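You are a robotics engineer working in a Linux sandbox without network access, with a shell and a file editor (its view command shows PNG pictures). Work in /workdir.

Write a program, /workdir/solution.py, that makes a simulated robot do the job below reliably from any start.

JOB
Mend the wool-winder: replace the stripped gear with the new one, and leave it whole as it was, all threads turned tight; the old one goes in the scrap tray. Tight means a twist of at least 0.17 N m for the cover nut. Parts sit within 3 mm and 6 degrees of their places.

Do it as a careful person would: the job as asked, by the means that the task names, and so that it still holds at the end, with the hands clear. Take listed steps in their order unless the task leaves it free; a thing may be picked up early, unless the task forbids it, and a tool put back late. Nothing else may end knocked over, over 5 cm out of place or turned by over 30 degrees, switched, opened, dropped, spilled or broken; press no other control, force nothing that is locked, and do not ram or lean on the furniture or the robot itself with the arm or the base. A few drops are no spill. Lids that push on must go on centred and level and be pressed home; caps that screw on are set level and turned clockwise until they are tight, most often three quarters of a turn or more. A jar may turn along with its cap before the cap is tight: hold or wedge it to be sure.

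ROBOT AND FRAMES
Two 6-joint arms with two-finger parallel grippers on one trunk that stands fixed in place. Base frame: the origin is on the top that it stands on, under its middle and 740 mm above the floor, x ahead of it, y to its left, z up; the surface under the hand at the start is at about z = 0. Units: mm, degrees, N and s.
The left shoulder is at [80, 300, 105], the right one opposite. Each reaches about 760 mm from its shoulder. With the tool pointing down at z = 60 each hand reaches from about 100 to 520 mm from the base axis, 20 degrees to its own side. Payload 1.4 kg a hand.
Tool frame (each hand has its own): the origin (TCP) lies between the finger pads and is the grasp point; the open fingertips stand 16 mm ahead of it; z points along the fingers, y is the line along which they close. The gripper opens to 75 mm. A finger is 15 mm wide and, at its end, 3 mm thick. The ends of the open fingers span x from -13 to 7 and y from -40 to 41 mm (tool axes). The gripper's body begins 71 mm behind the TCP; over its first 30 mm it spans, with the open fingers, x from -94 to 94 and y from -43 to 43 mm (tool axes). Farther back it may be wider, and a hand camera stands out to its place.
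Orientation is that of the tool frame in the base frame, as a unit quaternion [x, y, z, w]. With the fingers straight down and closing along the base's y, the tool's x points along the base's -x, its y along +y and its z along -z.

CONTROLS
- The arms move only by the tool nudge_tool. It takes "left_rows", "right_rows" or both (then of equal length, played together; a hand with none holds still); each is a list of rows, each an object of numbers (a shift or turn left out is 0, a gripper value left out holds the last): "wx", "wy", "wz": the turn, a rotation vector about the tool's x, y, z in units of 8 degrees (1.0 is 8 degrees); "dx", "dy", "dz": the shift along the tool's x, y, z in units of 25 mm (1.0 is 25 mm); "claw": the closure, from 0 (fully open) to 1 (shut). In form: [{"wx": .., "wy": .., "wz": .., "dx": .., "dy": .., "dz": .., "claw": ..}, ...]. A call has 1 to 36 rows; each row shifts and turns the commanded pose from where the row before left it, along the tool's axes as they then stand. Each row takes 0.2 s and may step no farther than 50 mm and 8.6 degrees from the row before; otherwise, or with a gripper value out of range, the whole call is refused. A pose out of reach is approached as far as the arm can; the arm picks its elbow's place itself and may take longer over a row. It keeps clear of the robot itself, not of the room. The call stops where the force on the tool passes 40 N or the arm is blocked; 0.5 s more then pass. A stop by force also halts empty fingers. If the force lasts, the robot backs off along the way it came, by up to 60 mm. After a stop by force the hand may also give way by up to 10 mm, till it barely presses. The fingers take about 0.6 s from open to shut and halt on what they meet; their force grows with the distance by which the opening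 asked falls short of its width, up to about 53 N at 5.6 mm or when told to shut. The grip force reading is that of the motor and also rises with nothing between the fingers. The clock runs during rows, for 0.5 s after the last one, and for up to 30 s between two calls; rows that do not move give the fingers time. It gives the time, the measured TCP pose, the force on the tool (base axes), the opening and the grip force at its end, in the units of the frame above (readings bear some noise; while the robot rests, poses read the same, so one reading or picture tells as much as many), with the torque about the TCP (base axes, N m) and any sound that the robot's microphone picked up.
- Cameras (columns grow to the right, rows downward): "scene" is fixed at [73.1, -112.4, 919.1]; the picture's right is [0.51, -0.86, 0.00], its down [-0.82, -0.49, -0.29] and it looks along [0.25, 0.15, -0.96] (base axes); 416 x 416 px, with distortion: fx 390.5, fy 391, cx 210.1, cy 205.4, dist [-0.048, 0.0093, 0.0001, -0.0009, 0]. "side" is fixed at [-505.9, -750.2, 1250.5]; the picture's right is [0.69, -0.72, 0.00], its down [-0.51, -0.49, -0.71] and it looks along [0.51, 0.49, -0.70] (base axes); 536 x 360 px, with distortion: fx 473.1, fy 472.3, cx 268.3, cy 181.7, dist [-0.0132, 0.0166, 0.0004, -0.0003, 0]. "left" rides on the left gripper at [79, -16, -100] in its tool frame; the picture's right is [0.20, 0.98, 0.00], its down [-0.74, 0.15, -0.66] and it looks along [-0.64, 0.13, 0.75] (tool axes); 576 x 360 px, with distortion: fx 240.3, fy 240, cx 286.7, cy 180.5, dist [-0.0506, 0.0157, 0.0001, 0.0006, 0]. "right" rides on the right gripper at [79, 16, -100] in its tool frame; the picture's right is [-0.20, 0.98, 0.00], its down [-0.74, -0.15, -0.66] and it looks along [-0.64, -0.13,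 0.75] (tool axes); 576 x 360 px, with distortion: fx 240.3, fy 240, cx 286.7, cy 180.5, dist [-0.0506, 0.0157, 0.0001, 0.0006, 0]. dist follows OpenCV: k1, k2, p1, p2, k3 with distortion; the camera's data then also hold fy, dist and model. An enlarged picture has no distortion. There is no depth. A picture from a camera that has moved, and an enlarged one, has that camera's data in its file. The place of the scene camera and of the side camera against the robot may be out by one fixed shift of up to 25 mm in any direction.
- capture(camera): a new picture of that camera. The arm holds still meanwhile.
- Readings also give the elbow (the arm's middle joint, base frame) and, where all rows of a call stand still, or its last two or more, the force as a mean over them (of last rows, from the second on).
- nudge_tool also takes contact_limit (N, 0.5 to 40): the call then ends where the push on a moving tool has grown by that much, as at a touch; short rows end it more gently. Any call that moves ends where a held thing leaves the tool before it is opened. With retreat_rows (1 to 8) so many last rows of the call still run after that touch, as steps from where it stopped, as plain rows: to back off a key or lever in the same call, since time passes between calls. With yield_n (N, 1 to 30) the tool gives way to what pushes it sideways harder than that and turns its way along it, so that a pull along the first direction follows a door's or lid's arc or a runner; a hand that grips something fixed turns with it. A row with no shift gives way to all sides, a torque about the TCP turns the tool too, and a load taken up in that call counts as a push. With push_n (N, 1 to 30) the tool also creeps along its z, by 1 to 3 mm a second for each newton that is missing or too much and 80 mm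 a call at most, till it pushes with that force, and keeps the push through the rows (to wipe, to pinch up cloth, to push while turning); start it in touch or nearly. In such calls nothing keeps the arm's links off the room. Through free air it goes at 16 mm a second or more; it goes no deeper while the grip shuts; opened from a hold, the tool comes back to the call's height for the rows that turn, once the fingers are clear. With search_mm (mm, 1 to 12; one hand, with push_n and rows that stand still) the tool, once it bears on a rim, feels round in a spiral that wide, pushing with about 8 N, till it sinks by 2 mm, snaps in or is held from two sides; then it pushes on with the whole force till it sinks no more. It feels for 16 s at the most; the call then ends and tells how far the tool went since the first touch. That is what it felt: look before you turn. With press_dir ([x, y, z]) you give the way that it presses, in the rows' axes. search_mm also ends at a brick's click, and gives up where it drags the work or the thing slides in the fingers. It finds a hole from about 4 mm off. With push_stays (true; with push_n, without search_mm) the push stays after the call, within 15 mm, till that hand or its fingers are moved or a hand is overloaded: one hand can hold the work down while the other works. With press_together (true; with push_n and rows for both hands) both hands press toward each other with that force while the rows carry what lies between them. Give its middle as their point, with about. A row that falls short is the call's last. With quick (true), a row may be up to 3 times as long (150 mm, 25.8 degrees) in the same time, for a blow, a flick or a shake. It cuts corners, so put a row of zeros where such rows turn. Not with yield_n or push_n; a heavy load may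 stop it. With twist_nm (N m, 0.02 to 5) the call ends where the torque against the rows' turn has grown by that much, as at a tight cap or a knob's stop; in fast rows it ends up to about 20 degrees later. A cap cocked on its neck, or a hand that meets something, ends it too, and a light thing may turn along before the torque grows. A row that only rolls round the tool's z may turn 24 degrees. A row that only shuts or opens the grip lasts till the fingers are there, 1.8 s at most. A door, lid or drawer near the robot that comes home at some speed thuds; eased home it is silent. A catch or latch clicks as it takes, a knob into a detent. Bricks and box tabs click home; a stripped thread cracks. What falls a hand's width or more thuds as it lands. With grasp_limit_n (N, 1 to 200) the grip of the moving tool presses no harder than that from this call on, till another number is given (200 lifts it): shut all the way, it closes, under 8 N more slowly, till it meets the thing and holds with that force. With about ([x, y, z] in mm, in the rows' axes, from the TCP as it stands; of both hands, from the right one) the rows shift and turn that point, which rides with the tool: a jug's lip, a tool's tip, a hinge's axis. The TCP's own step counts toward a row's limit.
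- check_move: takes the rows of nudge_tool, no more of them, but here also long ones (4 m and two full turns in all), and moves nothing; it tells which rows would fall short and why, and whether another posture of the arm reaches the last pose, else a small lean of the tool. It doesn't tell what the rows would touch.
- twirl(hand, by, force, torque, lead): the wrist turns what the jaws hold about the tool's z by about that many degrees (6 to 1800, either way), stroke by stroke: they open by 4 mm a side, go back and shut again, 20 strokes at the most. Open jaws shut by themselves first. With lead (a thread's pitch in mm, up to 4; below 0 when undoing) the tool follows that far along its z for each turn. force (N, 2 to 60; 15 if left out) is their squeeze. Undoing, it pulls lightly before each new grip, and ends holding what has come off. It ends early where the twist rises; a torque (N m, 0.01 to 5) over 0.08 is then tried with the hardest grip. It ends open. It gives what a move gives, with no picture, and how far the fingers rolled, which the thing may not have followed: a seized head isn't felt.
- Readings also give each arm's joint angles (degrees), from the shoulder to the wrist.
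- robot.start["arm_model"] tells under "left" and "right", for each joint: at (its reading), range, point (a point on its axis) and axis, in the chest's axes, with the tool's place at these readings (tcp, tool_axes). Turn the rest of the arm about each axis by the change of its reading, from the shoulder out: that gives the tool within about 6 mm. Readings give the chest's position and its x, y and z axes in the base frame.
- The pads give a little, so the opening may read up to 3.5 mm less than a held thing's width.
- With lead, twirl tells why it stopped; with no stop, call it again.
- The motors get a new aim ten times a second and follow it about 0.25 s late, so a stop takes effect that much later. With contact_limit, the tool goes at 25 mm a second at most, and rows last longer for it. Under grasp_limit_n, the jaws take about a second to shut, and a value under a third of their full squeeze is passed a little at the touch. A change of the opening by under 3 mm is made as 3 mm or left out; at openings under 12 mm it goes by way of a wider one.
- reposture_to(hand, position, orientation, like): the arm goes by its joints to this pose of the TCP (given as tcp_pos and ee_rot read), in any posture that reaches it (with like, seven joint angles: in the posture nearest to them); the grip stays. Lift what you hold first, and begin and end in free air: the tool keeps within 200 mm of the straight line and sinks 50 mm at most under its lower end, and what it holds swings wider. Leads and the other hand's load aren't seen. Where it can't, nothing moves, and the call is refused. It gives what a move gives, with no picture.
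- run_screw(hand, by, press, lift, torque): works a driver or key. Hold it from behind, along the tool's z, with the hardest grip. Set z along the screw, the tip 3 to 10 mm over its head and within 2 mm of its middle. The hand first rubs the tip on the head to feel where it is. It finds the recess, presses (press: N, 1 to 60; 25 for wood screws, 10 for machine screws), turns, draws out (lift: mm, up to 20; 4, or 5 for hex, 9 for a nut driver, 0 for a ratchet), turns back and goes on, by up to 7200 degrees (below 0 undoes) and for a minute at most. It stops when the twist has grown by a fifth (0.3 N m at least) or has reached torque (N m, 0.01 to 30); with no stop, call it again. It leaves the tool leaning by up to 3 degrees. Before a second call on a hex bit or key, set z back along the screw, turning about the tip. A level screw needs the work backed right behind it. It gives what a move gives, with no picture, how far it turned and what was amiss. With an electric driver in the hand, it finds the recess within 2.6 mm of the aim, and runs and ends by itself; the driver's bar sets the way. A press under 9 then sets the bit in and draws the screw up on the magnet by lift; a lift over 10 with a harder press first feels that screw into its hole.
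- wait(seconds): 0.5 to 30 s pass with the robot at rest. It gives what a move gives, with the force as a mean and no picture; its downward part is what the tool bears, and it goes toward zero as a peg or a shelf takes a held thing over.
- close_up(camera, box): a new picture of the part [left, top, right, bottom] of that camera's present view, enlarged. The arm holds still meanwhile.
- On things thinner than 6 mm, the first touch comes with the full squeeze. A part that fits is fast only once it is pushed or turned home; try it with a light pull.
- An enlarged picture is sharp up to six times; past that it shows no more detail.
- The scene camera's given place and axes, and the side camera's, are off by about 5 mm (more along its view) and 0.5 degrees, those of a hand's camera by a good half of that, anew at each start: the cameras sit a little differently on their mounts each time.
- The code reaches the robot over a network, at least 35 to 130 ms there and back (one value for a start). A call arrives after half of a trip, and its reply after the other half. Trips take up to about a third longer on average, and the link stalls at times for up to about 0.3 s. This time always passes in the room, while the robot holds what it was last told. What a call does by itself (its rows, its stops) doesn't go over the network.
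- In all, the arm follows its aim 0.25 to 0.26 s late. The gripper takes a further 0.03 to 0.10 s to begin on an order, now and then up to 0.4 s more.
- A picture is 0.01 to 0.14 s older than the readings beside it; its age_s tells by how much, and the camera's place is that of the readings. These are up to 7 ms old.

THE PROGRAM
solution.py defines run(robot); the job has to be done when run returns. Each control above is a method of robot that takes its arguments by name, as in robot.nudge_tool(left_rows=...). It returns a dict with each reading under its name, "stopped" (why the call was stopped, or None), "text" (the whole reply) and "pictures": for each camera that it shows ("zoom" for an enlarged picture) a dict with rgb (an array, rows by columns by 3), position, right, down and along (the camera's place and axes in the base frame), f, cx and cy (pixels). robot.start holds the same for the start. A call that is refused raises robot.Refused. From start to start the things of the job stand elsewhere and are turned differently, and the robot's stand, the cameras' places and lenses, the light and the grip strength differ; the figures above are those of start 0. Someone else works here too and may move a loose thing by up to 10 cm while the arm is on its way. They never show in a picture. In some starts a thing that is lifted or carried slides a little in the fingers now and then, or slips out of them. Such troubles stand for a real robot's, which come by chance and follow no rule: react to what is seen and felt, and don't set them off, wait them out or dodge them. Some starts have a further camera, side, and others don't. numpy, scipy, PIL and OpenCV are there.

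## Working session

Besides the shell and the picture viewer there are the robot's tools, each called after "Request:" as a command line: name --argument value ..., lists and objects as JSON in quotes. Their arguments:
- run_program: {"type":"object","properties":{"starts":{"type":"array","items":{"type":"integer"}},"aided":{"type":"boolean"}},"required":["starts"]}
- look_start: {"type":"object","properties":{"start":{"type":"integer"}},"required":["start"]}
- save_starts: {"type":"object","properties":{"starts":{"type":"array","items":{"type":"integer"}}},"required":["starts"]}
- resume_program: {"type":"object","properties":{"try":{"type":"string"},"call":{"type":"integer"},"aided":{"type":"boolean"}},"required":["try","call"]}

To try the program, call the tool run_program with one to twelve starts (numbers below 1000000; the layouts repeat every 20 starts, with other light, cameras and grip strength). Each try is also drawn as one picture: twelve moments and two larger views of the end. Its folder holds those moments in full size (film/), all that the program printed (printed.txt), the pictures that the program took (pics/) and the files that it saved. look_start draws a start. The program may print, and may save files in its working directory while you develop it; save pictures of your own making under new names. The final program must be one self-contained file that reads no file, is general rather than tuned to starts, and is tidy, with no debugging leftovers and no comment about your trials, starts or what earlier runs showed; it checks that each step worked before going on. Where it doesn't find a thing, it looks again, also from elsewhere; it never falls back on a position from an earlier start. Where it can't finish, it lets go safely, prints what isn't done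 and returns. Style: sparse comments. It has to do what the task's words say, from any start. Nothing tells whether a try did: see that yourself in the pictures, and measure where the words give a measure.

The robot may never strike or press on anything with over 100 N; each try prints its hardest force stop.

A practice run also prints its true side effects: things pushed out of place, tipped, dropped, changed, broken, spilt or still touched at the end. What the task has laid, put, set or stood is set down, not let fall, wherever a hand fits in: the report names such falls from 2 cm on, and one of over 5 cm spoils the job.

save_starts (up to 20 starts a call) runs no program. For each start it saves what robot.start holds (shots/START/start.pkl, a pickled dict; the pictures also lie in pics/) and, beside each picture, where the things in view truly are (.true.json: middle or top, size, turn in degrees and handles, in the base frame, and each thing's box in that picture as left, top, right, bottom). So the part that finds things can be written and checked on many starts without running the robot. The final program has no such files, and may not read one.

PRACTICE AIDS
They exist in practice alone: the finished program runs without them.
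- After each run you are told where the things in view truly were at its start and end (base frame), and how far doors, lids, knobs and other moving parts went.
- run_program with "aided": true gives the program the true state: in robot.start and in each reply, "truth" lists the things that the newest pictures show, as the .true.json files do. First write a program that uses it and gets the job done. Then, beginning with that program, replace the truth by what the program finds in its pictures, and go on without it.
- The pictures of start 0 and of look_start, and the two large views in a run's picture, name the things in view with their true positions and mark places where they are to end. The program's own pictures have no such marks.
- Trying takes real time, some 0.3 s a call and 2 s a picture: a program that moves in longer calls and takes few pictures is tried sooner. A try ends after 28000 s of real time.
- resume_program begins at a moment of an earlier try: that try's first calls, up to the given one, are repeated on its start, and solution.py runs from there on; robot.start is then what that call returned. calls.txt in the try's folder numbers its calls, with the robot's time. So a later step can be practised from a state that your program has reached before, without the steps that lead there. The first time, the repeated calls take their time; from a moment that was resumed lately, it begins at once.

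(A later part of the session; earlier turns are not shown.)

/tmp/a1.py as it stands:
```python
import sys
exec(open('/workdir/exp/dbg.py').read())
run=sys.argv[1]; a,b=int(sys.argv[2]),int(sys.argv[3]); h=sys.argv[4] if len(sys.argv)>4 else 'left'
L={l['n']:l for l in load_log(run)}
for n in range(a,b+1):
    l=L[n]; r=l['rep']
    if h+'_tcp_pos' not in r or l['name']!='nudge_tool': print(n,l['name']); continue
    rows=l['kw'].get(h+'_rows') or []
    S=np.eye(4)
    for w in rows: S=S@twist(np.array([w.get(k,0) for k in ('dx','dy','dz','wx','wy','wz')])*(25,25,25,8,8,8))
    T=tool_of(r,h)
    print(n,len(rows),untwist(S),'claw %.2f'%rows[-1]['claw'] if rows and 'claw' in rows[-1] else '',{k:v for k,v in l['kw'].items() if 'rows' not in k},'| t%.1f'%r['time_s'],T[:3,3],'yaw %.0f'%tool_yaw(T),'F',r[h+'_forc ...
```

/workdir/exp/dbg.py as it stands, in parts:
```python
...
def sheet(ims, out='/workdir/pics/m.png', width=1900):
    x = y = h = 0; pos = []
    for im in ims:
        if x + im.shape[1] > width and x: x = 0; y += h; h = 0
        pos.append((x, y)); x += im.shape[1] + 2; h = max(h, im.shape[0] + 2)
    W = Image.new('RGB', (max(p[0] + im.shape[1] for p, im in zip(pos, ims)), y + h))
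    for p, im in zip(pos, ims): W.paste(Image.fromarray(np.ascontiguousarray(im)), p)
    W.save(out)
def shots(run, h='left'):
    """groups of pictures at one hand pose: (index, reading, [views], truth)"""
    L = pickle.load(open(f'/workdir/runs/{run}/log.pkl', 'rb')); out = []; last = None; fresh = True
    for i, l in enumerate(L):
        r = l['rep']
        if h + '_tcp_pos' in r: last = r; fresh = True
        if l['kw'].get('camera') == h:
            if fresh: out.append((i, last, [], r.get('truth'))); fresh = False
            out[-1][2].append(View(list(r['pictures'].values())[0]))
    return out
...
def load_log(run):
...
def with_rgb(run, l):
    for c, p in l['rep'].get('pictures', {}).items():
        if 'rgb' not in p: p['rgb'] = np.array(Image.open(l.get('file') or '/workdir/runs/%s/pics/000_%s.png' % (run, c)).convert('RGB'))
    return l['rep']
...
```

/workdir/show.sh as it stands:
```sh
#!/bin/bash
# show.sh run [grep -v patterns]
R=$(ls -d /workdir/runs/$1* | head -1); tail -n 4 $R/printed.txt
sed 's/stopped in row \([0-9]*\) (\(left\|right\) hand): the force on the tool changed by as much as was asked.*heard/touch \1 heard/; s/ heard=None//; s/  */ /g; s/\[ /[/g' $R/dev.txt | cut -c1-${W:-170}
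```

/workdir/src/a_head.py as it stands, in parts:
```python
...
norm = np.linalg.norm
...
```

```bash
cd /workdir; W=170 ./show.sh 014_start25 | grep -v "truth [a-bd-z]\|truth cover\|offer\|touch\|turned" | awk '/===== pull_off/{f++} f>=1' | head -90 | cut -c1-160
```

```text
===== pull_off cone n 40 t 52 08:03:40
 winder left 0.72 1952 [0.34 -0.27 -0.22 -0.17 0.01 -0. ] play [-0.05 0.15 0.09] (246.1 111.5 0.0 yaw -73.4 tilt 0.0)
 hold 31.88921469904527 (272.4 -6.0 34.6 yaw 5.1 tilt 40.0) [112. -8. 19.7]
 check 5 every row is in reach
 winder right 0.79 899 [0.62 1.25 -0.36 0.17 0.04 -1.01] play [-0.34 0.16 0.15] (244.2 110.5 0.0 yaw -74.1 tilt 0.0)
 winder right 0.77 823 [-0.28 -0.26 -0.04 0.1 0.08 -0.15] play [0.13 -0.12 0.01] (244.1 110.6 0.0 yaw -74.1 tilt 0.0)
 lower [-0.34 2.07 2.48] [0.53 -0.04 0.52] [-0.1 -0.4 -0.1] True
 lower [-0.38 2.07 2.73] [0.43 -0.23 0.33] [0.5 -0.4 -1.2] True
 bear right -8 [0.67 -3.12 -1.84] [-0.91 0.29 -0.61] [-0.4 -0.4 7.5] 0.0
 bear right -16 [-0.33 -3.37 -2.86] [-1.42 0.65 -0.67] [0.4 -0.5 13.8] 0.0
 bear right -24 [-2.48 -4.69 -5.97] [-1.94 1.22 -0.66] [-3. -2.4 20.8] 0.0
 winder left 0.72 1937 [-0.52 0.83 0.07 -0.08 0.01 0.1 ] play [-0.4 -0.43 -0.04] (244.0 110.6 0.0 yaw -74.1 tilt 0.0)
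 at grasp [-0.39 -0.03 -0.21 -0.05 0.14 0. ] [1.7 -1.2 1.2]
 bear left 4 [-0.81 -0.78 1.07] [-0.34 -0.04 -0.11] [0.3 -0.2 -0.9] 30.1
 bear left 8 [-0.71 -0.39 1.57] [-0.41 -0.4 -0.11] [1.4 -0.8 -2. ] 30.1
 bear left 12 [-0.72 -0.19 1.97] [-0.43 -0.28 -0.11] [1.1 -1.2 -6.4] 30.1
 bear left 16 [-0.72 -0.49 1.96] [-0.33 -0.16 0. ] [-2.2 2.9 -9.5] 30.1
 [80] heard=pop
 bear left 20 [-2.47 -2.17 5.4 ] [-0.71 0.14 -0.22] [1.2 1.3 -2.1] 30.1
 sight 86 cone 0.71 118 [0.15 -0.21 0.26 -0.05 -0.4 0. ] (245.1 84.8 70.8 yaw -74.1 tilt 2.1)
 [87] stopped in row 13 (left hand): the held thing left the tool; the commanded pose is now the measured one
SETBACK the cone has slipped out
== checkpoint 88 setback t=124
== checkpoint 88 dropped cone t=124
===== pull_off cone n 91 t 129 08:08:21
== checkpoint 91 pull_off t=129
===== pull_off hand wheel n 91 t 129 08:08:21
 winder left 0.75 1794 [0.31 0.47 -0.43 -0.19 -0.14 -0.02] play [-0.27 0.05 0.22] (244.5 110.4 0.0 yaw -74.1 tilt 0.0)
 hold 26.256177393708462 (267.6 29.5 77.3 yaw 8.7 tilt 40.0) [76. -0. 62.4]
 check 5 every row is in reach
 winder right 0.75 1263 [-0.95 0.17 0.03 -0.39 0.04 -0.09] play [-0.12 -0.62 -0.05] (244.5 110.2 0.0 yaw -74.1 tilt 0.0)
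 winder right 0.73 1167 [-0.95 -0.08 0.01 -0.16 0. 0.05] play [0.21 -0.62 -0.01] (244.5 110.2 0.0 yaw -74.1 tilt 0.0)
 lower [-0.1 1.15 1.24] [0.39 0. 0.2 ] [0.4 -1.2 2.2] True
 lower [-1.27 1.65 1.29] [0.46 0.3 0.42] [-1.2 -0.8 0.7] True
 bear right -8 [0.9 -1.66 -1.88] [-0.56 -0.1 -0.57] [0.6 -0.2 6.3] 0.0
 bear right -16 [0.26 -2.54 -3.48] [-0.79 0.08 -0.78] [0.1 -0.2 14. ] 0.0
 bear right -24 [-1.01 -4.07 -5.65] [-1.33 0.89 -0.81] [-1.5 -1.1 20.1] 0.0
 winder left 0.74 1752 [-0.14 0.59 -0.11 -0.13 -0.1 0.11] play [-0.36 -0.23 0.05] (244.8 110.2 0.0 yaw -74.1 tilt 0.0)
 at grasp [-0.13 0.1 0.79 -0.1 0.02 0.26] [-0.5 0.5 1.5]
 bear left 4 [0.29 0.99 0.3 ] [-0.09 0.07 0.16] [0.1 -0.2 -1.1] 52.8
 bear left 8 [0.38 1.19 1.39] [-0.09 0.07 0.32] [-0.2 0.5 -1.8] 52.8
 bear left 12 [-0.21 0.8 1.48] [0. 0. 0.16] [0.3 0. -3.9] 52.8
 bear left 16 [0.29 1.8 1.8 ] [0. 0. 0.32] [0. -1.7 -7.1] 52.8
 bear left 20 [0.29 1.79 1.9 ] [0.16 0.03 0.42] [0.3 -0.2 -10. ] 52.8
 [130] heard=pop
 bear left 24 [0.1 2.98 5.74] [0.54 -0.43 -0. ] [-0.8 -0.9 -0.9] 52.8
 sight 136 hand wheel 0.77 213 [-0.1 0.14 0.24 0.03 0.48 -2.92] (231.6 165.3 69.5 yaw -77.0 tilt 1.7)
 sight 138 hand wheel 0.75 213 [-0.31 0.07 0.05 -0.12 0. -0.04] (329.2 363.9 26.6 yaw -76.7 tilt 0.7)
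 lower [-0.8 -0.02 2.02] [-0.1 -0.2 -0.04] [0.5 -1.7 1.7] True
 lower [-0.8 -0.02 2.02] [-0.1 -0.2 -0.04] [0.1 -0.6 2. ] True
 sight 144 hand wheel 0.74 246 [-0.05 -0.23 -0.58 0.01 0.67 0.12] (328.0 362.9 7.4 yaw -76.9 tilt 0.6)
== checkpoint 145 pull_off t=203
===== unscrew cover nut n 145 t 203 08:12:34
 winder left 0.74 1189 [-0.76 -0.8 0.56 -0.29 0.16 0.02] play [0.35 -0.17 -0.21] (244.2 110.2 0.0 yaw -74.0 tilt 0.0)
 at grasp [0.14 0.25 0.4 -0.09 0.02 -0.02] [0.1 0.4 0.3]
 bear left 7 [0.71 -0.45 1.74] [-0.39 0.08 -0.16] [0.3 0.8 0.7] 24.0
 sight 202 cover nut 0.84 107 [-2.58 1.85 -0.97 -0.26 0.31 13.44] (216.6 209.2 62.4 yaw 175.4 tilt 0.5)
 sight 204 cover nut 0.70 127 [0.2 -0.25 1.07 0.59 -0.83 1.07] (237.8 302.2 32.0 yaw 17.7 tilt 2.1)
 [205] stopped in row 2 (left hand): the force on the tool passed its limit at 62 N (the readings are from after the 
SETBACK the hand was stopped on its way
== checkpoint 206 setback t=388
 sight 210 cover nut 0.71 132 [-0.14 -0.01 2.19 0.4 -0.12 1.16] (231.4 304.6 33.6 yaw 18.7 tilt 0.5)
 [211] stopped in row 2 (left hand): the force on the tool passed its limit at 57 N (the readings are from after the 
SETBACK the hand was stopped on its way
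== checkpoint 212 setback t=394
 sight 216 cover nut 0.72 129 [-0.12 0.49 0.65 0.52 -0.3 0.63] (228.6 305.5 33.6 yaw 19.3 tilt 0.9)
 [217] stopped in row 2 (left hand): the force on the tool passed its limit at 47 N (the readings are from after the 
SETBACK the hand was stopped on its way
== checkpoint 218 setback t=400
 sight 222 cover nut 0.72 129 [-0.24 0.37 0.1 0.27 -0.34 -0.23] (228.0 305.1 33.3 yaw 19.2 tilt 0.9)
 [223] stopped in row 2 (left hand): the force on the tool passed its limit at 55 N (the readings are from after the 
SETBACK the hand was stopped on its way
== checkpoint 224 setback t=406
 sight 228 cover nut 0.75 125 [0.52 0.4 0.71 0.99 -0.31 0.05] (227.8 305.5 33.3 yaw 19.4 tilt 1.7)
 [229] stopped in row 2 (left hand): the force on the tool passed its limit at 48 N (the readings are from after the 
SETBACK the hand was stopped on its way
== checkpoint 230 setback t=413
===== recover n 230 t 413 08:23:56
 [233] stopped in row 3 (left hand): the force on the tool passed its limit at 41 N (the readings are from after the 
SETBACK the hand was stopped on its way
== checkpoint 234 setback t=418
 [237] stopped in row 3 (left hand): the force on the tool passed its limit at 43 N (the readings are from after the 
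SETBACK the hand was stopped on its way
== checkpoint 238 setback t=424
 sight 242 cover nut 0.74 125 [0.15 0.44 0.46 0.99 -0.49 -0.27] (225.1 305.0 33.2 yaw 18.8 tilt 1.8)
 [243] stopped in row 2 (left hand): the force on the tool passed its limit at 48 N (the readings are from after the 
SETBACK the hand was stopped on its way
== checkpoint 244 setback t=430
 sight 248 cover nut 0.77 121 [0.11 0.41 -0.29 0.89 -0.09 0.54] (224.9 305.2 32.6 yaw 19.5 tilt 2.1)
 [249] stopped in row 2 (left hand): the force on the tool passed its limit at 60 N (the readings are from after the 
```

```bash
cd /workdir; cat > /tmp/a3.py <<'E'
import sys
exec(open('/workdir/exp/dbg.py').read())
for run in sys.argv[1:]:
    L=load_log(run); last={}
    print('==',run)
    for l in L:
        for t in l['rep'].get('truth') or []:
            if 'centre' not in t or t['name'] not in ('new gear','scrap tray','winder base','project board','winder leaflet'): continue
            k=t['name']; c=np.array(t['centre'])
            if k in last and norm(c-last[k][1])>6 and c[2]<(16 if k=='new gear' else 300) and last[k][1][2]<(16 if k=='new gear' else 300): print('  ',k,last[k][0],'->',l['n'],last[k][1],c)
            last[k]=(l['n'],c)
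E
python3 /tmp/a3.py 014_start{20,24,26,28,29,34,25}; W=170 ./show.sh 014_start28 | awk '/===== screw_on/{f++} f>=2 && f<=4' | head -60 | grep -v "truth [a-bd-z]"; W=170 ./show.sh 014_start28 | grep "truth cover nut" | head
```

```text
== 014_start20
   winder base 687 -> 688 [340. 160.  52.] [346. 159.  52.]
== 014_start24
== 014_start26
== 014_start28
== 014_start29
   winder base 144 -> 145 [283. 215.  52.] [278. 204.  52.]
== 014_start34
== 014_start25
===== screw_on cover nut n 631 t 1051 08:50:11
 spot cover nut 16 0.39 (414.5 104.9 6.0 yaw 76.8 tilt 0.0) was (414.8 118.0 6.3 yaw 76.8 tilt 0.8)
 sight 635 cover nut 0.12 129 [2.78 2.23 -0.02 0.03 -0.07 -1.04] (413.0 108.1 6.0 yaw 75.7 tilt 0.1)
 spot cover nut 130 0.44 (542.5 34.3 6.0 yaw 76.8 tilt 0.0) was (414.8 118.0 6.3 yaw 76.8 tilt 0.8)
 sight 636 cover nut 0.40 80 [0.68 1.36 1.99 0.01 0.49 -19.34] (541.3 35.3 8.0 yaw 57.4 tilt 0.5)
 spot cover nut 16 0.39 (409.7 100.5 6.0 yaw 76.8 tilt 0.0) was (414.8 118.0 6.3 yaw 76.8 tilt 0.8)
 sight 639 cover nut 0.08 130 [-0.82 1.49 -1.77 -0.01 0.03 2.51] (408.1 100.1 4.2 yaw 79.3 tilt 0.0)
 spot cover nut 130 0.54 (520.1 -15.3 6.0 yaw 76.8 tilt 0.0) was (414.8 118.0 6.3 yaw 76.8 tilt 0.8)
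 sight 640 cover nut 0.29 93 [0.98 -0.94 1.44 0.04 0.02 -2.73] (521.2 -14.6 7.4 yaw 74.0 tilt 0.0)
SETBACK the cover nut is not to be seen
 truth cover nut [288.0, 209.0, 53.0] 171.0 0 [44.0, 62.0]
 truth cover nut [402.0, 123.0, 15.0] 60.0 0 [6.0, 24.0]
== checkpoint 641 setback t=1061
===== screw_on cover nut n 645 t 1067 08:50:31
 spot cover nut 16 0.36 (415.3 105.3 6.0 yaw 76.8 tilt 0.0) was (414.8 118.0 6.3 yaw 76.8 tilt 0.8)
 sight 649 cover nut 0.13 129 [1.93 2.43 -0.55 0.06 0.17 1.4 ] (413.4 107.7 5.5 yaw 78.2 tilt 0.2)
 spot cover nut 130 0.46 (542.8 38.0 6.0 yaw 76.8 tilt 0.0) was (414.8 118.0 6.3 yaw 76.8 tilt 0.8)
 sight 650 cover nut 0.35 79 [-0.81 -1.66 0.22 -0.11 0.05 1.35] (544.2 36.8 6.2 yaw 78.1 tilt 0.1)
 spot cover nut 16 0.44 (409.6 105.5 6.0 yaw 76.8 tilt 0.0) was (414.8 118.0 6.3 yaw 76.8 tilt 0.8)
 sight 653 cover nut 0.16 130 [3.84 0.22 2.31 0. -0.01 -6.11] (410.3 109.2 8.3 yaw 70.7 tilt 0.0)
 spot cover nut 130 0.49 (518.8 -14.3 6.0 yaw 76.8 tilt 0.0) was (414.8 118.0 6.3 yaw 76.8 tilt 0.8)
 sight 654 cover nut 0.28 93 [-0.28 -3.68 0.31 -0.01 -0.1 -3.94] (522.3 -15.4 6.3 yaw 72.8 tilt 0.1)
SETBACK the cover nut is not to be seen
 truth cover nut [288.0, 209.0, 53.0] 171.0 0 [44.0, 62.0]
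 truth cover nut [402.0, 123.0, 15.0] 60.0 0 [6.0, 24.0]
== checkpoint 655 setback t=1074
===== screw_on cover nut n 659 t 1080 08:50:49
 spot cover nut 16 0.41 (413.4 108.4 6.0 yaw 76.8 tilt 0.0) was (414.8 118.0 6.3 yaw 76.8 tilt 0.8)
 sight 663 cover nut 0.22 129 [3.46 3. 0.43 -0.05 0.04 -1.69] (411.3 112.4 6.4 yaw 75.1 tilt 0.1)
 spot cover nut 130 0.44 (542.3 36.0 6.0 yaw 76.8 tilt 0.0) was (414.8 118.0 6.3 yaw 76.8 tilt 0.8)
 sight 664 cover nut 0.38 88 [1. 3.65 4.1 0.23 0.22 7.37] (539.0 37.8 10.1 yaw 84.1 tilt 0.3)
 spot cover nut 16 0.57 (414.8 116.7 6.0 yaw 76.8 tilt 0.0) was (414.8 118.0 6.3 yaw 76.8 tilt 0.8)
 sight 667 cover nut 0.66 130 [-0.75 2.4 0.7 0.48 0.3 0.14] (412.3 116.5 6.7 yaw 76.9 tilt 0.6)
 sight 670 cover nut 0.79 196 [0.04 0.1 -0.15 -0.07 -0.08 -1.03] (412.2 116.6 6.6 yaw 75.9 tilt 0.5)
 at grasp [-0.2 -0.24 -0.37 -0.11 0.11 -0.22] [0.9 -0.4 -0.1]
 sight 677 cover nut 0.84 104 [0.26 0.26 1.26 0.44 0.31 -0.11] (411.5 116.6 22.7 yaw 75.6 tilt 1.2)
 truth cover nut [209.0, 143.0, 15.0] 86.0 0 [6.0, 24.0]
 truth cover nut [334.0, 33.0, 53.0] -74.0 0 [44.0, 62.0]
 truth cover nut [209.0, 143.0, 15.0] 86.0 0 [6.0, 24.0]
 truth cover nut [402.0, 123.0, 15.0] 60.0 0 [6.0, 24.0]
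 truth cover nut [209.0, 143.0, 15.0] 86.0 0 [6.0, 24.0]
 truth cover nut [402.0, 123.0, 15.0] 60.0 0 [6.0, 24.0]
 truth cover nut [209.0, 143.0, 15.0] 86.0 0 [6.0, 24.0]
 truth cover nut [402.0, 123.0, 15.0] 60.0 0 [6.0, 24.0]
 truth cover nut [288.0, 209.0, 53.0] 171.0 0 [44.0, 62.0]
 truth cover nut [402.0, 123.0, 15.0] 60.0 0 [6.0, 24.0]
```

```bash
cd /workdir; W=170 ./show.sh 014_start24 | grep -v "turned\|touch" | awk '/===== lift_off cover/{f++} f>=1' | grep -v "truth [a-fh-z]" | head -90
```

```text
===== lift_off cover n 316 t 621 08:34:00
 winder left 0.79 1596 [-0.08 0.47 -0.69 -0.07 0.05 0.37] play [-0.26 -0.14 0.38] (316.3 83.3 0.0 yaw -66.8 tilt 0.0)
 at grasp [0.07 0.11 -0.12 0.19 -0.38 0.16] [-0.5 0.8 1.2]
 sight 329 cover 0.80 674 [-0.51 -0.33 0.09 0.12 0.05 0.29] (310.4 96.8 61.8 yaw -66.5 tilt 0.2)
 sight 333 cover 0.81 674 [0.31 -0.66 0.07 -0.29 -0.24 -0.1 ] (355.3 219.9 24.6 yaw -66.4 tilt 0.3)
 lower [0.38 0.59 -0.15] [-0.03 0.04 -0.03] [-0.8 -0.5 -1.6] True
 sight 340 cover 0.82 738 [-0.51 -0.63 0.43 -0.09 0.18 -0.2 ] (355.0 220.4 6.3 yaw -66.7 tilt 0.2)
 truth gear cover [347.0, 213.0, 16.0] -68.0 0 [6.0, 25.0]
== checkpoint 341 lift_off t=644
===== lift_off stripped gear n 341 t 644 08:34:44
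 winder left 0.71 739 [0.85 -0.31 0.09 -0.34 -0.07 0.25] play [0.01 0.59 -0.08] (315.9 83.3 0.0 yaw -66.7 tilt 0.0)
 at grasp [-0.48 -0.76 -0.12 -0.02 0.08 -0.01] [0.1 1. -0.8]
 sight 355 stripped gear 0.61 81 [-0.11 0.38 -0.02 -0.01 -0.67 0.13] (313.1 89.4 41.8 yaw -59.1 tilt 0.6)
 sight 357 stripped gear 0.62 81 [0.23 -0.25 0.22 -0.01 -0.06 -0.14] (251.9 -23.6 27.2 yaw -49.2 tilt 0.5)
 lower [1.54 0.53 0.55] [0.33 -0.07 0.24] [-0.1 1.6 -0.8] True
 sight 362 stripped gear 0.60 156 [-0.57 0.28 0.69 -0.45 -1.07 -0.2 ] (255.1 -21.8 7.2 yaw -48.8 tilt 0.9)
== checkpoint 363 lift_off t=670
===== scrap stripped gear n 363 t 670 08:35:37
 spot stripped gear 16 1.00 (257.1 -21.8 6.0 yaw -48.8 tilt 0.0) was (255.1 -21.8 7.2 yaw -48.8 tilt 0.9)
 sight 368 stripped gear 0.52 142 [-0.56 -0.68 1.89 0.89 0.15 0.27] (256.2 -21.8 7.9 yaw -48.6 tilt 0.9)
 sight 371 stripped gear 0.56 155 [-0.38 0.31 -0.69 0.25 0.05 0. ] (256.2 -21.3 7.2 yaw -48.5 tilt 1.2)
 at grasp [0.51 -0.33 0.15 -0.21 0.24 -0.11] [0.5 0.1 -1. ]
 sight 380 stripped gear 0.63 77 [0.02 -0.28 0.04 -0.46 -0.19 -0.17] (255.2 -22.5 21.9 yaw -48.7 tilt 0.7)
 tray 0.82 (178.1 -181.6 6.0 yaw -96.3 tilt 0.0) was (173.3 -186.3 6.0 yaw -100.6 tilt 0.0)
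 sight 384 stripped gear 0.56 77 [-0.03 -0.32 -0.5 -0.02 -0.2 -0.1 ] (178.8 -182.5 28.6 yaw -59.9 tilt 0.5)
 lower [-0.28 0.03 1.97] [0.21 -0.02 -0.21] [-0.2 0.2 1.4] True
 lower [-0.05 -0.09 1.88] [0.06 0.05 -0.32] [0.6 0.5 2.5] True
 sight 390 stripped gear 0.52 158 [-0.59 -2. 0.14 2.98 -1.14 -0.07] (176.0 -182.1 12.0 yaw -60.4 tilt 3.2)
== checkpoint 391 scrap t=705
===== lay_on new gear n 391 t 705 08:36:44
 spot new gear 16 0.99 (279.6 -195.0 6.0 yaw 0.0 tilt 0.0) was (274.4 -203.8 6.0 yaw 0.0 tilt 0.0)
 sight 395 new gear 0.62 143 [-4.46 -1.2 2.75 -0.08 -0.7 -2.51] (275.1 -196.2 8.8 yaw -2.5 tilt 0.7)
 sight 398 new gear 0.63 155 [1. 0.82 -1.12 0.03 -0.21 0.03] (276.2 -195.5 7.6 yaw -2.5 tilt 0.9)
 at grasp [0.04 -0.12 0.17 0.19 -0.06 -0.29] [-0.2 -0.1 0.2]
 sight 404 new gear 0.58 74 [-0.51 -0.07 0.13 -0.34 0.31 -0.02] (275.9 -195.2 22.8 yaw -2.5 tilt 0.6)
 sight 406 new gear 0.55 74 [-0.5 -0.21 0.05 -0.01 0.18 -0.02] (253.2 -36.3 24.7 yaw 23.6 tilt 0.4)
 lower [1.44 0.32 2.23] [-0.07 0.16 0.05] [-0.9 -1. -0.1] True
 lower [1.11 0.62 1.94] [-0.01 0.07 0.05] [-1.2 0.2 -0.2] True
 sight 412 new gear 0.60 155 [0.38 -0.67 -0.2 0.51 -0.89 0.04] (255.7 -35.0 7.7 yaw 23.6 tilt 1.0)
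 spot new gear 16 1.00 (256.4 -37.0 6.0 yaw 23.6 tilt 0.0) was (255.7 -35.0 7.7 yaw 23.6 tilt 1.0)
 sight 418 new gear 0.61 145 [0.19 2.62 1.3 -1.07 -0.01 -0.44] (255.6 -34.6 7.3 yaw 23.2 tilt 1.1)
 sight 421 new gear 0.69 154 [-0.17 -0.78 -0.8 -0.1 -0.14 0.06] (255.7 -35.4 6.5 yaw 23.3 tilt 1.2)
 at grasp [-0.17 0.24 0.44 0.16 -0.08 -0.1 ] [0.1 -0.7 2.8]
 sight 428 new gear 0.66 74 [0.33 0.25 -0.05 0.33 0.02 1.19] (255.2 -34.0 21.7 yaw 24.5 tilt 0.8)
 winder tries ['0.56', '0.20', '0.16'] 386
 winder left 0.56 386 [-0.21 0.23 -0.41 -0.11 -0.19 0.35] play [-0.06 -0.17 0.24] (315.8 83.4 0.0 yaw -66.7 tilt 0.0)
 sight 434 new gear 0.65 74 [-0.14 0.06 -0.14 0.09 0.05 -0.04] (312.9 89.7 68.5 yaw 15.7 tilt 0.1)
 offer 68.4 [-0.12 -0.21 0.08 0.11 0.1 -0.08]
 winder left 0.70 396 [-0.19 0.44 -0.17 0.14 -0.2 0.36] play [-0.23 -0.22 0.13] (315.7 83.4 0.0 yaw -66.7 tilt 0.0)
 sight 443 new gear 0.66 74 [0.02 -0.08 -0.1 0.02 -0.03 -0.07] (311.9 90.6 39.2 yaw 15.6 tilt 0.2)
 offer 40.0 [-0.8 0.85 -0.75 0.17 0.11 -0.2 ]
 winder left 0.70 398 [-0.4 1.09 0.04 0.21 0.01 0.38] play [-0.65 -0.52 0.03] (315.8 83.4 0.0 yaw -66.7 tilt 0.0)
 sight 450 new gear 0.66 73 [-0.04 -0.16 0.02 0. 0. -0.03] (312.3 89.4 40.4 yaw 15.8 tilt 0.3)
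 offer 40.0 [-0.86 -0.35 0.42 -0.29 0.1 0.05]
 winder left 0.70 392 [-0.02 -0.31 -0.2 0.07 -0.12 0.23] play [0.23 0.1 0.13] (315.7 83.5 0.0 yaw -66.7 tilt 0.0)
 sight 458 new gear 0.66 73 [-0.01 0.01 0.06 -0.03 0. -0.04] (314.0 90.3 41.0 yaw 15.5 tilt 0.0)
 offer 40.0 [1.09 0.01 0.95 -0.02 0.02 -0.25]
 winder left 0.70 393 [0.2 -0.2 -0.32 0.13 -0.23 0.14] play [0.11 0.17 0.19] (315.6 83.5 0.0 yaw -66.7 tilt 0.0)
 sight 464 new gear 0.66 74 [-0.26 0.17 -0.2 0.06 0.05 -0.02] (312.9 90.4 39.8 yaw 15.7 tilt 0.2)
 offer 40.0 [0.15 0.21 -0.21 -0.19 -0.09 -0.09]
 lower [-0.31 0.47 0.56] [-0.19 -0.38 0.31] [0.1 0.5 1.4] False
 winder left 0.74 765 [0.12 0.5 0.41 -0.23 0.04 0.09] play [-0.41 -0.03 -0.24] (315.7 83.5 0.0 yaw -66.7 tilt 0.0)
 sight 471 new gear 0.68 129 [0.33 -0.23 -0.07 -0.89 -0.1 -0.06] (313.1 90.3 20.5 yaw 16.1 tilt 1.3)
 seat [-0.09 0.34 0.49 -0.74 -1.13 75.25]
== checkpoint 472 lay_on t=778
===== lay_on cover n 472 t 778 08:39:18
 spot cover 16 0.56 (357.6 219.4 6.0 yaw -64.6 tilt 0.0) was (355.0 220.4 6.3 yaw -66.7 tilt 0.2)
 sight 478 cover 0.82 510 [-2.6 -2.56 -0.33 -0.16 0.72 -2.02] (354.1 220.7 5.7 yaw -66.6 tilt 0.7)
 sight 483 cover 0.81 731 [0.29 -0.31 -0.51 -0.09 -0.44 -0.32] (354.0 220.3 5.1 yaw -66.9 tilt 0.4)
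 at grasp [-0.45 0.06 -0. -0.04 0.12 -0.08] [0.9 -1.1 1.7]
 sight 494 cover 0.05 695 [1.61 -0.12 0.14 -0.61 -0.14 0.07] (353.9 219.3 19.9 yaw -66.7 tilt 0.9)
 sight 497 cover 0.08 675 [-0.55 -1.44 -2.78 -8.44 4.31 2.24] (351.6 220.3 16.9 yaw -64.6 tilt 9.8)
SETBACK the cover has shifted in the fingers
 truth gear cover [347.0, 214.0, 16.0] -68.0 0 [6.0, 25.0]
== checkpoint 498 setback t=797
 [499] stopped in row 1 (left hand): the held thing left the tool; the commanded pose is now the measured one
SETBACK the cover has slipped out
 truth gear cover [347.0, 214.0, 16.0] -68.0 0 [6.0, 25.0]
== checkpoint 500 setback t=798
== checkpoint 500 dropped cover t=798
===== lay_on cover n 503 t 803 08:39:57
 spot cover 16 0.56 (359.0 219.5 6.0 yaw -65.3 tilt 0.0) was (354.0 220.4 6.0 yaw -66.8 tilt 0.0)
 sight 509 cover 0.82 518 [-3.01 -3.61 -0.5 -0.22 0.75 -1.45] (354.5 220.8 5.5 yaw -66.7 tilt 0.8)
 sight 514 cover 0.81 741 [-1.04 0.35 -0.23 -0.04 -0.47 -0.08] (354.4 221.9 5.3 yaw -66.8 tilt 0.4)
 at grasp [-0.26 -0.2 0.54 -0.16 0.09 0.01] [-2.6 1.3 0.3]
 sight 524 cover 0.81 675 [-0.11 0.33 0.1 0.13 0. 0.06] (355.1 222.7 20.5 yaw -66.7 tilt 0.3)
 winder left 0.80 335 [0.12 -0.97 -0.13 0.36 0.18 -0.09] play [0.46 0.32 0.12] (315.9 83.3 0.0 yaw -66.7 tilt 0.0)
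 sight 536 cover 0.80 677 [0.11 -0.38 -0.03 0.19 -0.14 0.01] (310.5 97.4 68.6 yaw -66.8 tilt 0.3)
 offer 68.4 [-0.03 0.65 0.25 0.25 -0.14 -0.05]
 winder left 0.74 327 [-0.25 -0.85 0.48 0.5 0.08 -0.29] play [0.5 -0.04 -0.21] (316.0 83.2 0.0 yaw -66.7 tilt 0.0)
```

```bash
cd /workdir; python3 /tmp/a1.py 014_start24 484 503 | sed 's/  */ /g' | cut -c1-230; python3 /tmp/a1.py 014_start25 80 90 | sed 's/  */ /g'| cut -c1-230; cat > /tmp/a4.py <<'E'
import sys
exec(open('/workdir/exp/dbg.py').read())
ims=[]
for a in sys.argv[1:]:
    run,ns=a.split(':'); L={l['n']:l for l in load_log(run)}
    for n in map(int,ns.split(',')):
        r=with_rgb(run,L[n]); im=list(r['pictures'].values())[0]['rgb'].copy()
        cv2.putText(im,'%s %d'%(run[4:],n),(4,16),0,.5,(255,0,255),1); ims.append(im)
sheet(ims,width=1750)
E
python3 /tmp/a4.py 014_start28:634,638,666 014_start24:493,498 014_start25:88
```

```text
484 2 [-0.86 0.48 6.72 0.13 0.16 0.28] {} | t789.1 [346.8 213.7 47.8] yaw 24 F [-0.2, 0.4, 0.6] M [0.0, 0.0, -0.02] w 29.4 
485 7 [-1.23 -0.89 19.97 0.23 0.04 0.54] {'contact_limit': 8} | t791.2 [347.4 213.9 28.1] yaw 23 F [-2.0, -0.5, -0.1] M [0.01, 0.0, 0.02] w 29.4 
486 1 [ 0.3 -0.76 0.32 -0.12 0.09 -0.16] {} | t792.0 [347.5 213.6 27.6] yaw 23 F [0.6, -0.5, 0.7] M [0.03, -0.02, 0.0] w 29.4 
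487 1 [ 0.3 -0.45 -0.18 -0.09 -0.03 -0.28] {} | t792.7 [347.8 212.8 27.9] yaw 23 F [0.8, 0.2, -0.2] M [0.05, -0.02, -0.04] w 29.4 
488 1 [ 0.25 0.41 0.12 -0.12 0.09 0.08] {} | t793.5 [347.6 212.2 28.3] yaw 23 F [-1.7, 0.9, 0.4] M [-0.01, -0.04, 0.05] w 29.4 
489 1 [-0.19 0.88 0.5 0.15 -0.09 -0.05] {} | t794.2 [347.8 213.3 27.8] yaw 23 F [0.9, -1.1, 1.7] M [0.0, 0.04, -0.01] w 29.4 
490 1 [0. 0. 0. 0. 0. 0.] claw 1.00 {'grasp_limit_n': 40} | t796.1 [347.3 212.8 27.6] yaw 23 F [1.1, 1.3, -0.1] M [-0.05, 0.05, -0.02] w 9.4 
491 2 [ 0.68 0.03 -15.99 0. -0. 0. ] {} | t797.1 [346.7 213.6 42.2] yaw 23 F [0.5, -0.2, -0.9] M [-0.01, -0.03, 0.0] w 10.1 
492 close_up
493 close_up
494 close_up
495 close_up
496 close_up
497 close_up
498 capture
499 10 [ 1.03 -0.04 -24.98 0. 0. 0. ] {'contact_limit': 10} | t798.4 [347.3 213.2 42.2] yaw 23 F [-0.1, 0.2, 0.1] M [0.0, -0.04, 0.0] w 0.0 stopped in row 1 (left hand): the held t 
500 capture
501 10 [ 0.99 -0.01 -24.98 0. -0. -0. ] {'contact_limit': 10} | t801.1 [347.9 213.3 66.9] yaw 23 F [0.4, -0.4, -0.3] M [0.02, 0.01, 0.0] w 0.0 
502 0 [0. 0. 0. 0. 0. 0.] {'grasp_limit_n': 200} | t802.0 [348. 213.3 66.8] yaw 23 F [0.5, -0.3, -0.6] M [-0.01, 0.0, 0.02] w 0.0 
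503 0 [0. 0. 0. 0. 0. 0.] {'contact_limit': 10} | t803.0 [348. 213.3 66.8] yaw 23 F [-0.3, -0.1, -0.7] M [-0.01, -0.04, -0.01] w 0.0 
80 3 [ 1.69 -0.6 -1.75 0.35 0.45 0. ] {} | t104.9 [251.9 86.2 100.1] yaw 16 F [1.2, 1.3, -2.1] M [0.04, -0.05, 0.01] w 30.1 pop
81 6 [ -2.49 1. -16.66 -0.64 -0.33 -0.24] {} | t106.7 [250.4 86. 118.9] yaw 16 F [0.4, 0.8, -0.4] M [-0.03, 0.01, 0.02] w 30.1 
82 capture
83 0 [0. 0. 0. 0. 0. 0.] {} | t114.0 [250.4 86. 118.9] yaw 16 F [-0.3, -0.2, -0.7] M [0.02, 0.0, 0.03] w 30.1 
84 0 [0. 0. 0. 0. 0. 0.] {} | t115.5 [250.4 86. 118.9] yaw 16 F [0.6, 0.5, -0.6] M [0.01, 0.0, -0.03] w 30.1 
85 0 [0. 0. 0. 0. 0. 0.] {} | t120.8 [250.4 86. 118.9] yaw 16 F [0.5, -0.3, -1.2] M [-0.05, -0.03, 0.0] w 30.1 
86 close_up
87 14 [-56.75 288.81 34.37 -1.36 -2.88 0.01] {} | t124.4 [222.8 376.8 103.9] yaw 16 F [0.6, -0.7, 0.0] M [0.03, 0.01, -0.04] w 3.5 stopped in row 13 (left hand): the held 
88 capture
89 1 [0. 0. 0. 0. 0. 0.] claw 0.82 {'grasp_limit_n': 200} | t125.3 [222.6 376.8 104. ] yaw 16 F [-0.5, -0.6, -0.5] M [-0.01, -0.01, 0.0] w 13.4 
90 10 [ 0.09 -0.4 -25. 0. -0. -0. ] {'contact_limit': 10} | t127.9 [223. 377.7 128.7] yaw 16 F [-0.2, -1.0, -0.3] M [0.0, -0.01, -0.01] w 13.4 
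```

View /workdir/pics/m.png

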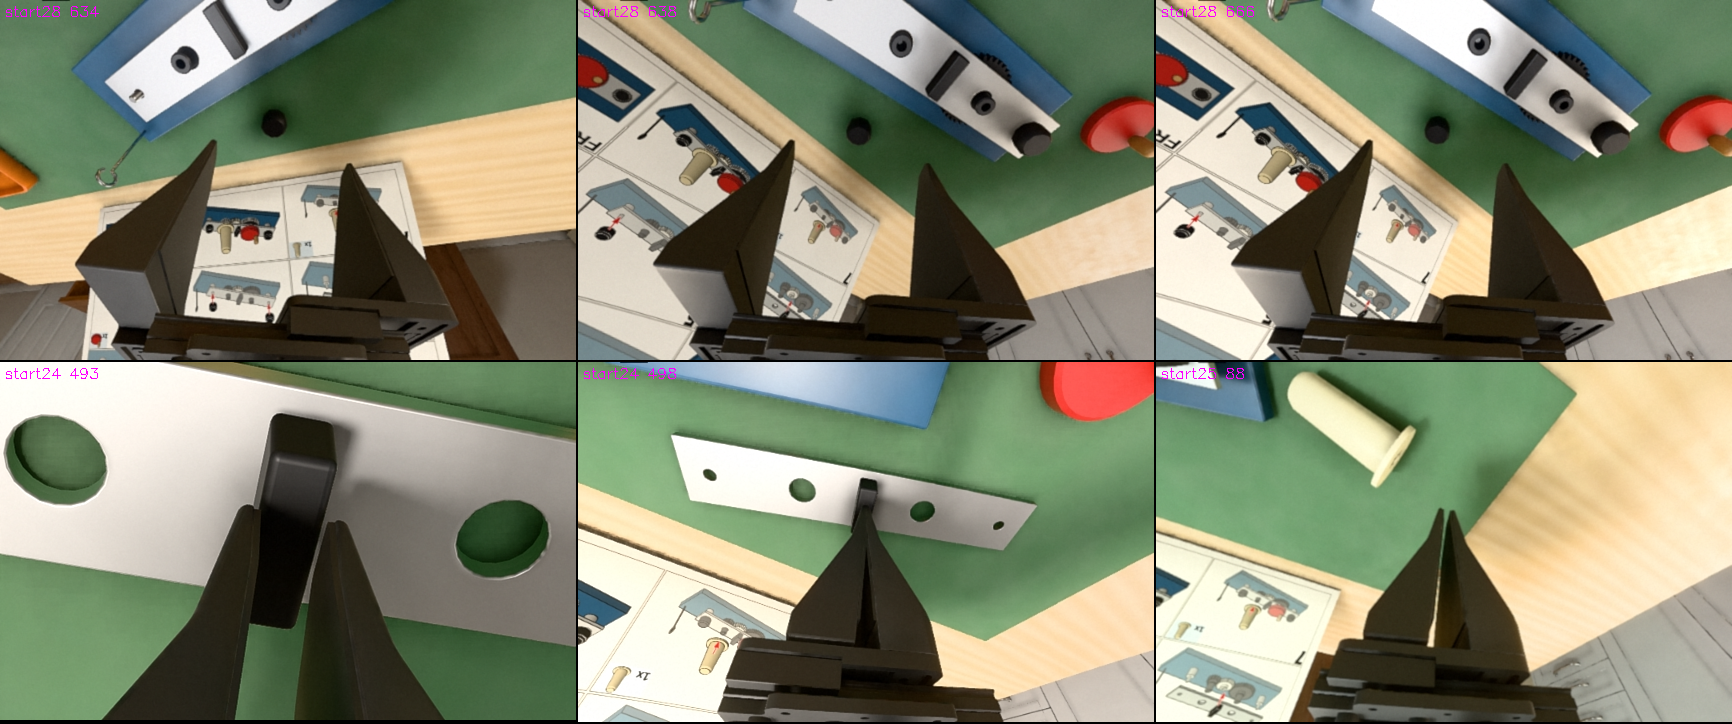

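```bash
cd /workdir; W=150 ./show.sh 014_start39 | awk '/===== unscrew/{f++} f>=3' | grep -v "truth [a-bd-z]\|offer\|spot" | sed -n 12,60p | cut -c1-130; python3 /tmp/a1.py 014_start39 360 378 | sed 's/  */ /g' | cut -c1-210
```

```text
 [528] touch 4
 turned 92 of 92 rise 6.88 [0.28 -0.93 1.23] [2. -3.1 0.5] [0.06 0. -0.01] 24.0
 bear left 7 [0.6 1.41 6.28] [0.23 -0.33 -0.03] [-3. 2.2 -0.8] 24.0
 [535] touch 6
 [536] touch 4
 turned 90 of 92 rise 6.95 [1.84 -0.81 1.63] [-2. 2.7 0.2] [-0.02 0.02 -0.2 ] 24.0
 turned 76 of 80 rise 0.21 [1.16 1.04 0.4 ] [2.6 -2.7 0.2] [0.14 0.05 -0.63] 23.4
 turned 76 of 80 rise 0.21 [0.88 0.83 -0.7 ] [4.3 -2.6 1.7] [0.25 0.26 -0.75] 23.4
 turned 76 of 80 rise 0.21 [0.09 0.11 -0.33] [4.6 -1.4 3.9] [0.19 0.15 -0.76] 23.4
 turned 76 of 80 rise 0.21 [0.98 0.92 -0.31] [2.7 -2. 1.4] [0.21 0.11 -0.76] 23.2
 turned 76 of 80 rise 0.21 [0.91 0.95 -0.98] [3.1 -2.1 1.2] [0.31 0.31 -0.71] 23.2
 turned 76 of 80 rise 0.21 [-0. 0.2 1.36] [4.1 -3.2 1.8] [0.19 0.15 -0.75] 23.4
 turned 76 of 80 rise 0.21 [0.78 0.92 -0.22] [3.1 -1.1 2.2] [0.13 0.05 -0.68] 23.4
 turned 76 of 80 rise 0.21 [0.48 0.53 -0.21] [1.6 -1.3 2.8] [0.06 -0.05 -0.6 ] 23.2
 turned 76 of 80 rise 0.21 [0.87 0.63 -0.82] [3.2 -2. 2.1] [0.18 0.15 -0.74] 23.2
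 turned 79 of 80 rise 0.22 [0.74 0.43 1.39] [1.3 0.2 2.7] [0.01 -0.07 0.01] 23.1
 turned 96 of 96 rise 0.49 [1.64 -0.41 -0.51] [2.7 -3.1 4.8] [0.03 0.04 -0.04] 24.1
 turned 96 of 96 rise 0.75 [1.42 -0.82 0.33] [3.3 -4.3 2.2] [0.02 -0.03 0.02] 23.8
 turned 95 of 96 rise 1.02 [0.64 -0.42 2.18] [-2.7 2.8 -0.6] [-0.03 -0.04 -0.03] 23.8
 turned 96 of 96 rise 1.28 [0.83 -0.84 1.06] [2.7 -0.9 0. ] [-0.01 0.02 -0.04] 24.1
 turned 96 of 96 rise 1.55 [0.94 -1.14 1.58] [-0.8 -0.4 0.2] [-0.05 0.03 -0.01] 23.8
 turned 96 of 96 rise 1.81 [0.74 -0.73 0.26] [1.2 -1.2 0.3] [-0.03 0.02 -0.04] 23.7
 turned 95 of 96 rise 2.08 [0.35 -1.12 0.05] [0.9 0.1 3.3] [0.04 0.03 -0.03] 24.1
 turned 96 of 96 rise 2.34 [0.93 -1.03 1.14] [-1. 1.8 -1.3] [0.01 0. 0. ] 23.8
 turned 96 of 96 rise 2.61 [1.02 -1.04 1.05] [3.1 -4. 0.5] [0.05 0.02 0.02] 23.8
 turned 96 of 96 rise 2.88 [0.93 -0.62 1.37] [-2.5 2.4 -1.4] [-0.02 -0.04 -0.02] 24.1
 turned 95 of 96 rise 3.14 [0.85 0.26 -0.79] [-2.5 4.1 -0.2] [-0.01 0. -0.01] 24.0
 turned 95 of 96 rise 3.41 [0.92 -0.14 1.7 ] [-1.7 1.4 -0.6] [0. -0.02 0. ] 24.1
 turned 96 of 96 rise 3.67 [0.65 -0.53 -0.11] [3.4 -2.3 0.8] [0.02 0.02 0. ] 23.8
 turned 96 of 96 rise 3.94 [0.83 0.37 2.03] [-1.1 1.7 -0.2] [-0.01 -0.05 -0.01] 23.8
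 turned 96 of 96 rise 4.20 [0.52 -0.36 2.79] [-0.3 -0.1 -0.2] [0.02 0.01 -0.03] 24.0
 turned 96 of 96 rise 4.47 [0.35 -1.22 0.94] [-0.2 2.6 -0.7] [-0.01 -0.01 0. ] 23.8
 turned 94 of 96 rise 4.73 [3.25 -1.42 -0.27] [-1.6 3.2 -0.2] [-0.04 0.08 -0.36] 23.8
 turned 77 of 80 rise 0.21 [2.2 -0.75 -0.7 ] [2. -1.1 1.7] [0.08 0. -0.36] 23.2
 turned 78 of 80 rise 0.22 [5.04 -6.92 -0.86] [3.4 -3.6 0.3] [0.12 0.13 -0.39] 22.9
 turned 76 of 80 rise 0.21 [2.37 -11.36 0.23] [0. -3. -1.3] [0.03 -0.01 -0.72] 23.2
 turned 76 of 80 rise 0.21 [1.8 -11.78 -0.66] [0.6 -2.5 -2.5] [0.02 0.05 -0.75] 23.2
 turned 76 of 80 rise 0.21 [2.86 -10.48 1.06] [0.8 -3.7 -0.1] [0.11 0.14 -0.63] 23.1
 turned 76 of 80 rise 0.21 [2.57 -10.37 1.78] [4.5 -6.1 -0.5] [0.22 0.37 -0.75] 23.1
 turned 77 of 80 rise 0.21 [1.4 -14.12 -0.15] [-0.3 -3.6 -0.1] [-0.06 -0.01 -0.49] 22.8
 turned 76 of 80 rise 0.21 [1.04 -7.16 0.49] [3.3 -4. -1. ] [-0.02 0.02 -0.74] 23.2
 turned 77 of 80 rise 0.21 [-0.74 -12.62 -0.12] [2.1 -4.1 2.3] [0.09 0.04 -0.46] 22.9
 turned 76 of 80 rise 0.21 [0.56 -8.97 -0.4 ] [1.6 -4.9 0.2] [0.08 -0.03 -0.52] 23.2
 turned 77 of 80 rise 0.21 [0.16 -9.76 -0.28] [0.7 -1.9 2.8] [-0.06 -0.08 -0.57] 23.2
 turned 77 of 80 rise 0.21 [0.58 -9.14 1.06] [2.6 -1.8 2.2] [0.04 -0.08 -0.18] 23.2
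 turned 91 of 96 rise 0.47 [11.42 -4.37 1.46] [1.9 -4.3 2. ] [0.16 -0.57 -0.81] 23.2
 turned 77 of 80 rise 0.21 [5.45 -10.87 2.15] [2.8 -4.9 1. ] [0.06 0.01 -0.58] 22.9
 turned 76 of 80 rise 0.21 [2.95 -7.73 0.38] [2.6 -2.5 -1.5] [0.08 0.03 -0.85] 23.2
SETBACK the cover nut does not come off
360 1 [0. 0. 0. 0. 0. 0.] claw 0.57 {'grasp_limit_n': 200} | t690.9 [324.3 -52.1 74.7] yaw -81 F [-0.9, 1.8, -0.5] M [-0.02, -0.02, 0.0] w 32.1 
361 14 [ 1.07 -1.01 1.95 0.77 -0.16 87.79] {} | t694.4 [322.9 -51.1 70.2] yaw -168 F [0.1, -1.5, 0.1] M [-0.03, -0.03, 0.01] w 32.1 
362 1 [ 0.07 0.31 -2.53 -0.35 0.34 0.43] {} | t695.2 [322.8 -50.8 72. ] yaw -169 F [0.9, -0.2, -0.5] M [0.01, 0.0, -0.01] w 32.1 
363 1 [0. 0. 0. 0. 0. 0.] claw 1.00 {'grasp_limit_n': 25} | t696.5 [322.6 -50.7 72.4] yaw -169 F [0.2, -0.8, 0.9] M [0.05, 0.04, 0.0] w 23.8 
364 11 [ 0.49 0.22 -0.24 -0.16 0.03 -88. ] {} | t699.4 [325.1 -52.2 74.1] yaw -81 F [3.4, -2.0, 0.5] M [-0.03, -0.03, -0.03] w 23.8 
365 5 [ 2.33 0.36 -4.72 -0.43 0.27 -0. ] {} | t701.1 [324.2 -50. 77.2] yaw -81 F [0.0, -1.4, -0.6] M [-0.03, 0.0, 0.0] w 23.8 
366 8 [-1.53 -0.78 -7.72 0.59 -0.11 -0.45] {'contact_limit': 4} | t702.4 [323.9 -50.3 79. ] yaw -81 F [0.1, -0.1, 0.8] M [0.0, 0.0, -0.04] w 23.8 stopped in row 3 (left hand): the force 
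367 6 [-1.22 -0.41 -5.93 0.59 -0.11 -0.45] {'contact_limit': 4} | t704.0 [323.9 -49.1 79.8] yaw -81 F [-0.3, -1.0, 0.5] M [-0.01, 0.01, 0.03] w 23.8 stopped in row 5 (left hand): the force 
368 5 [-2. -0.47 6.92 0.27 -0.13 -0.2 ] {} | t705.6 [325. -52.1 74.1] yaw -80 F [-1.6, 2.0, -1.2] M [-0.01, 0.02, -0.01] w 23.8 
369 1 [0. 0. 0. 0. 0. 0.] claw 0.57 {'grasp_limit_n': 200} | t706.8 [325.1 -51.8 72.9] yaw -80 F [1.1, -1.3, 0.0] M [-0.01, -0.03, -0.01] w 31.9 
370 15 [ 0.83 -1.88 -0.05 -0. 0.01 88.13] {} | t710.5 [321.2 -52. 72.1] yaw -168 F [1.5, -0.7, -0.9] M [-0.01, -0.01, 0.0] w 31.9 
371 1 [ 1.98 -0.26 -0.95 -0.11 0.25 0.43] {} | t711.3 [322.7 -51.3 74.2] yaw -169 F [1.3, -0.9, 0.2] M [0.01, 0.0, 0.0] w 31.9 
372 1 [0. 0. 0. 0. 0. 0.] claw 1.00 {'grasp_limit_n': 25} | t712.5 [322.9 -50.8 75.2] yaw -168 F [-0.8, -0.5, 0.0] M [0.11, -0.05, 0.01] w 23.8 
373 11 [ 0.49 0.22 -0.24 -0.16 0.03 -88. ] {} | t715.4 [325.3 -51.8 75.1] yaw -82 F [0.4, 1.6, 0.4] M [-0.01, 0.0, -0.22] w 23.8 
374 1 [0. 0. 0. 0. 0. 0.] claw 0.57 {'grasp_limit_n': 200} | t716.6 [324. -51. 75.4] yaw -81 F [-1.5, 1.5, -0.1] M [-0.02, -0.02, -0.06] w 31.9 
375 12 [ -0.09 0.28 7.67 -0.13 0.37 -64.68] {} | t719.9 [322. -51.1 67.4] yaw -16 F [2.4, -2.7, 1.1] M [0.03, 0.02, -0.06] w 31.9 
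376 1 [-2.18 0.29 -0.37 0.18 -0.31 0.38] {} | t720.8 [325.1 -52.5 68.1] yaw -16 F [-3.1, 3.5, -0.7] M [-0.03, -0.02, 0.01] w 31.9 
377 1 [ 1.19 0.8 0.32 -0.2 0.21 0.26] {} | t721.6 [324.8 -50.7 66.5] yaw -16 F [1.5, -1.3, 0.5] M [0.01, 0.02, 0.06] w 31.9 
378 1 [0. 0. 0. 0. 0. 0.] claw 1.00 {'grasp_limit_n': 200} | t722.7 [325.3 -50.2 67.2] yaw -16 F [-1.5, 1.7, -0.3] M [0.05, -0.06, 0.01] w 23.4 
```

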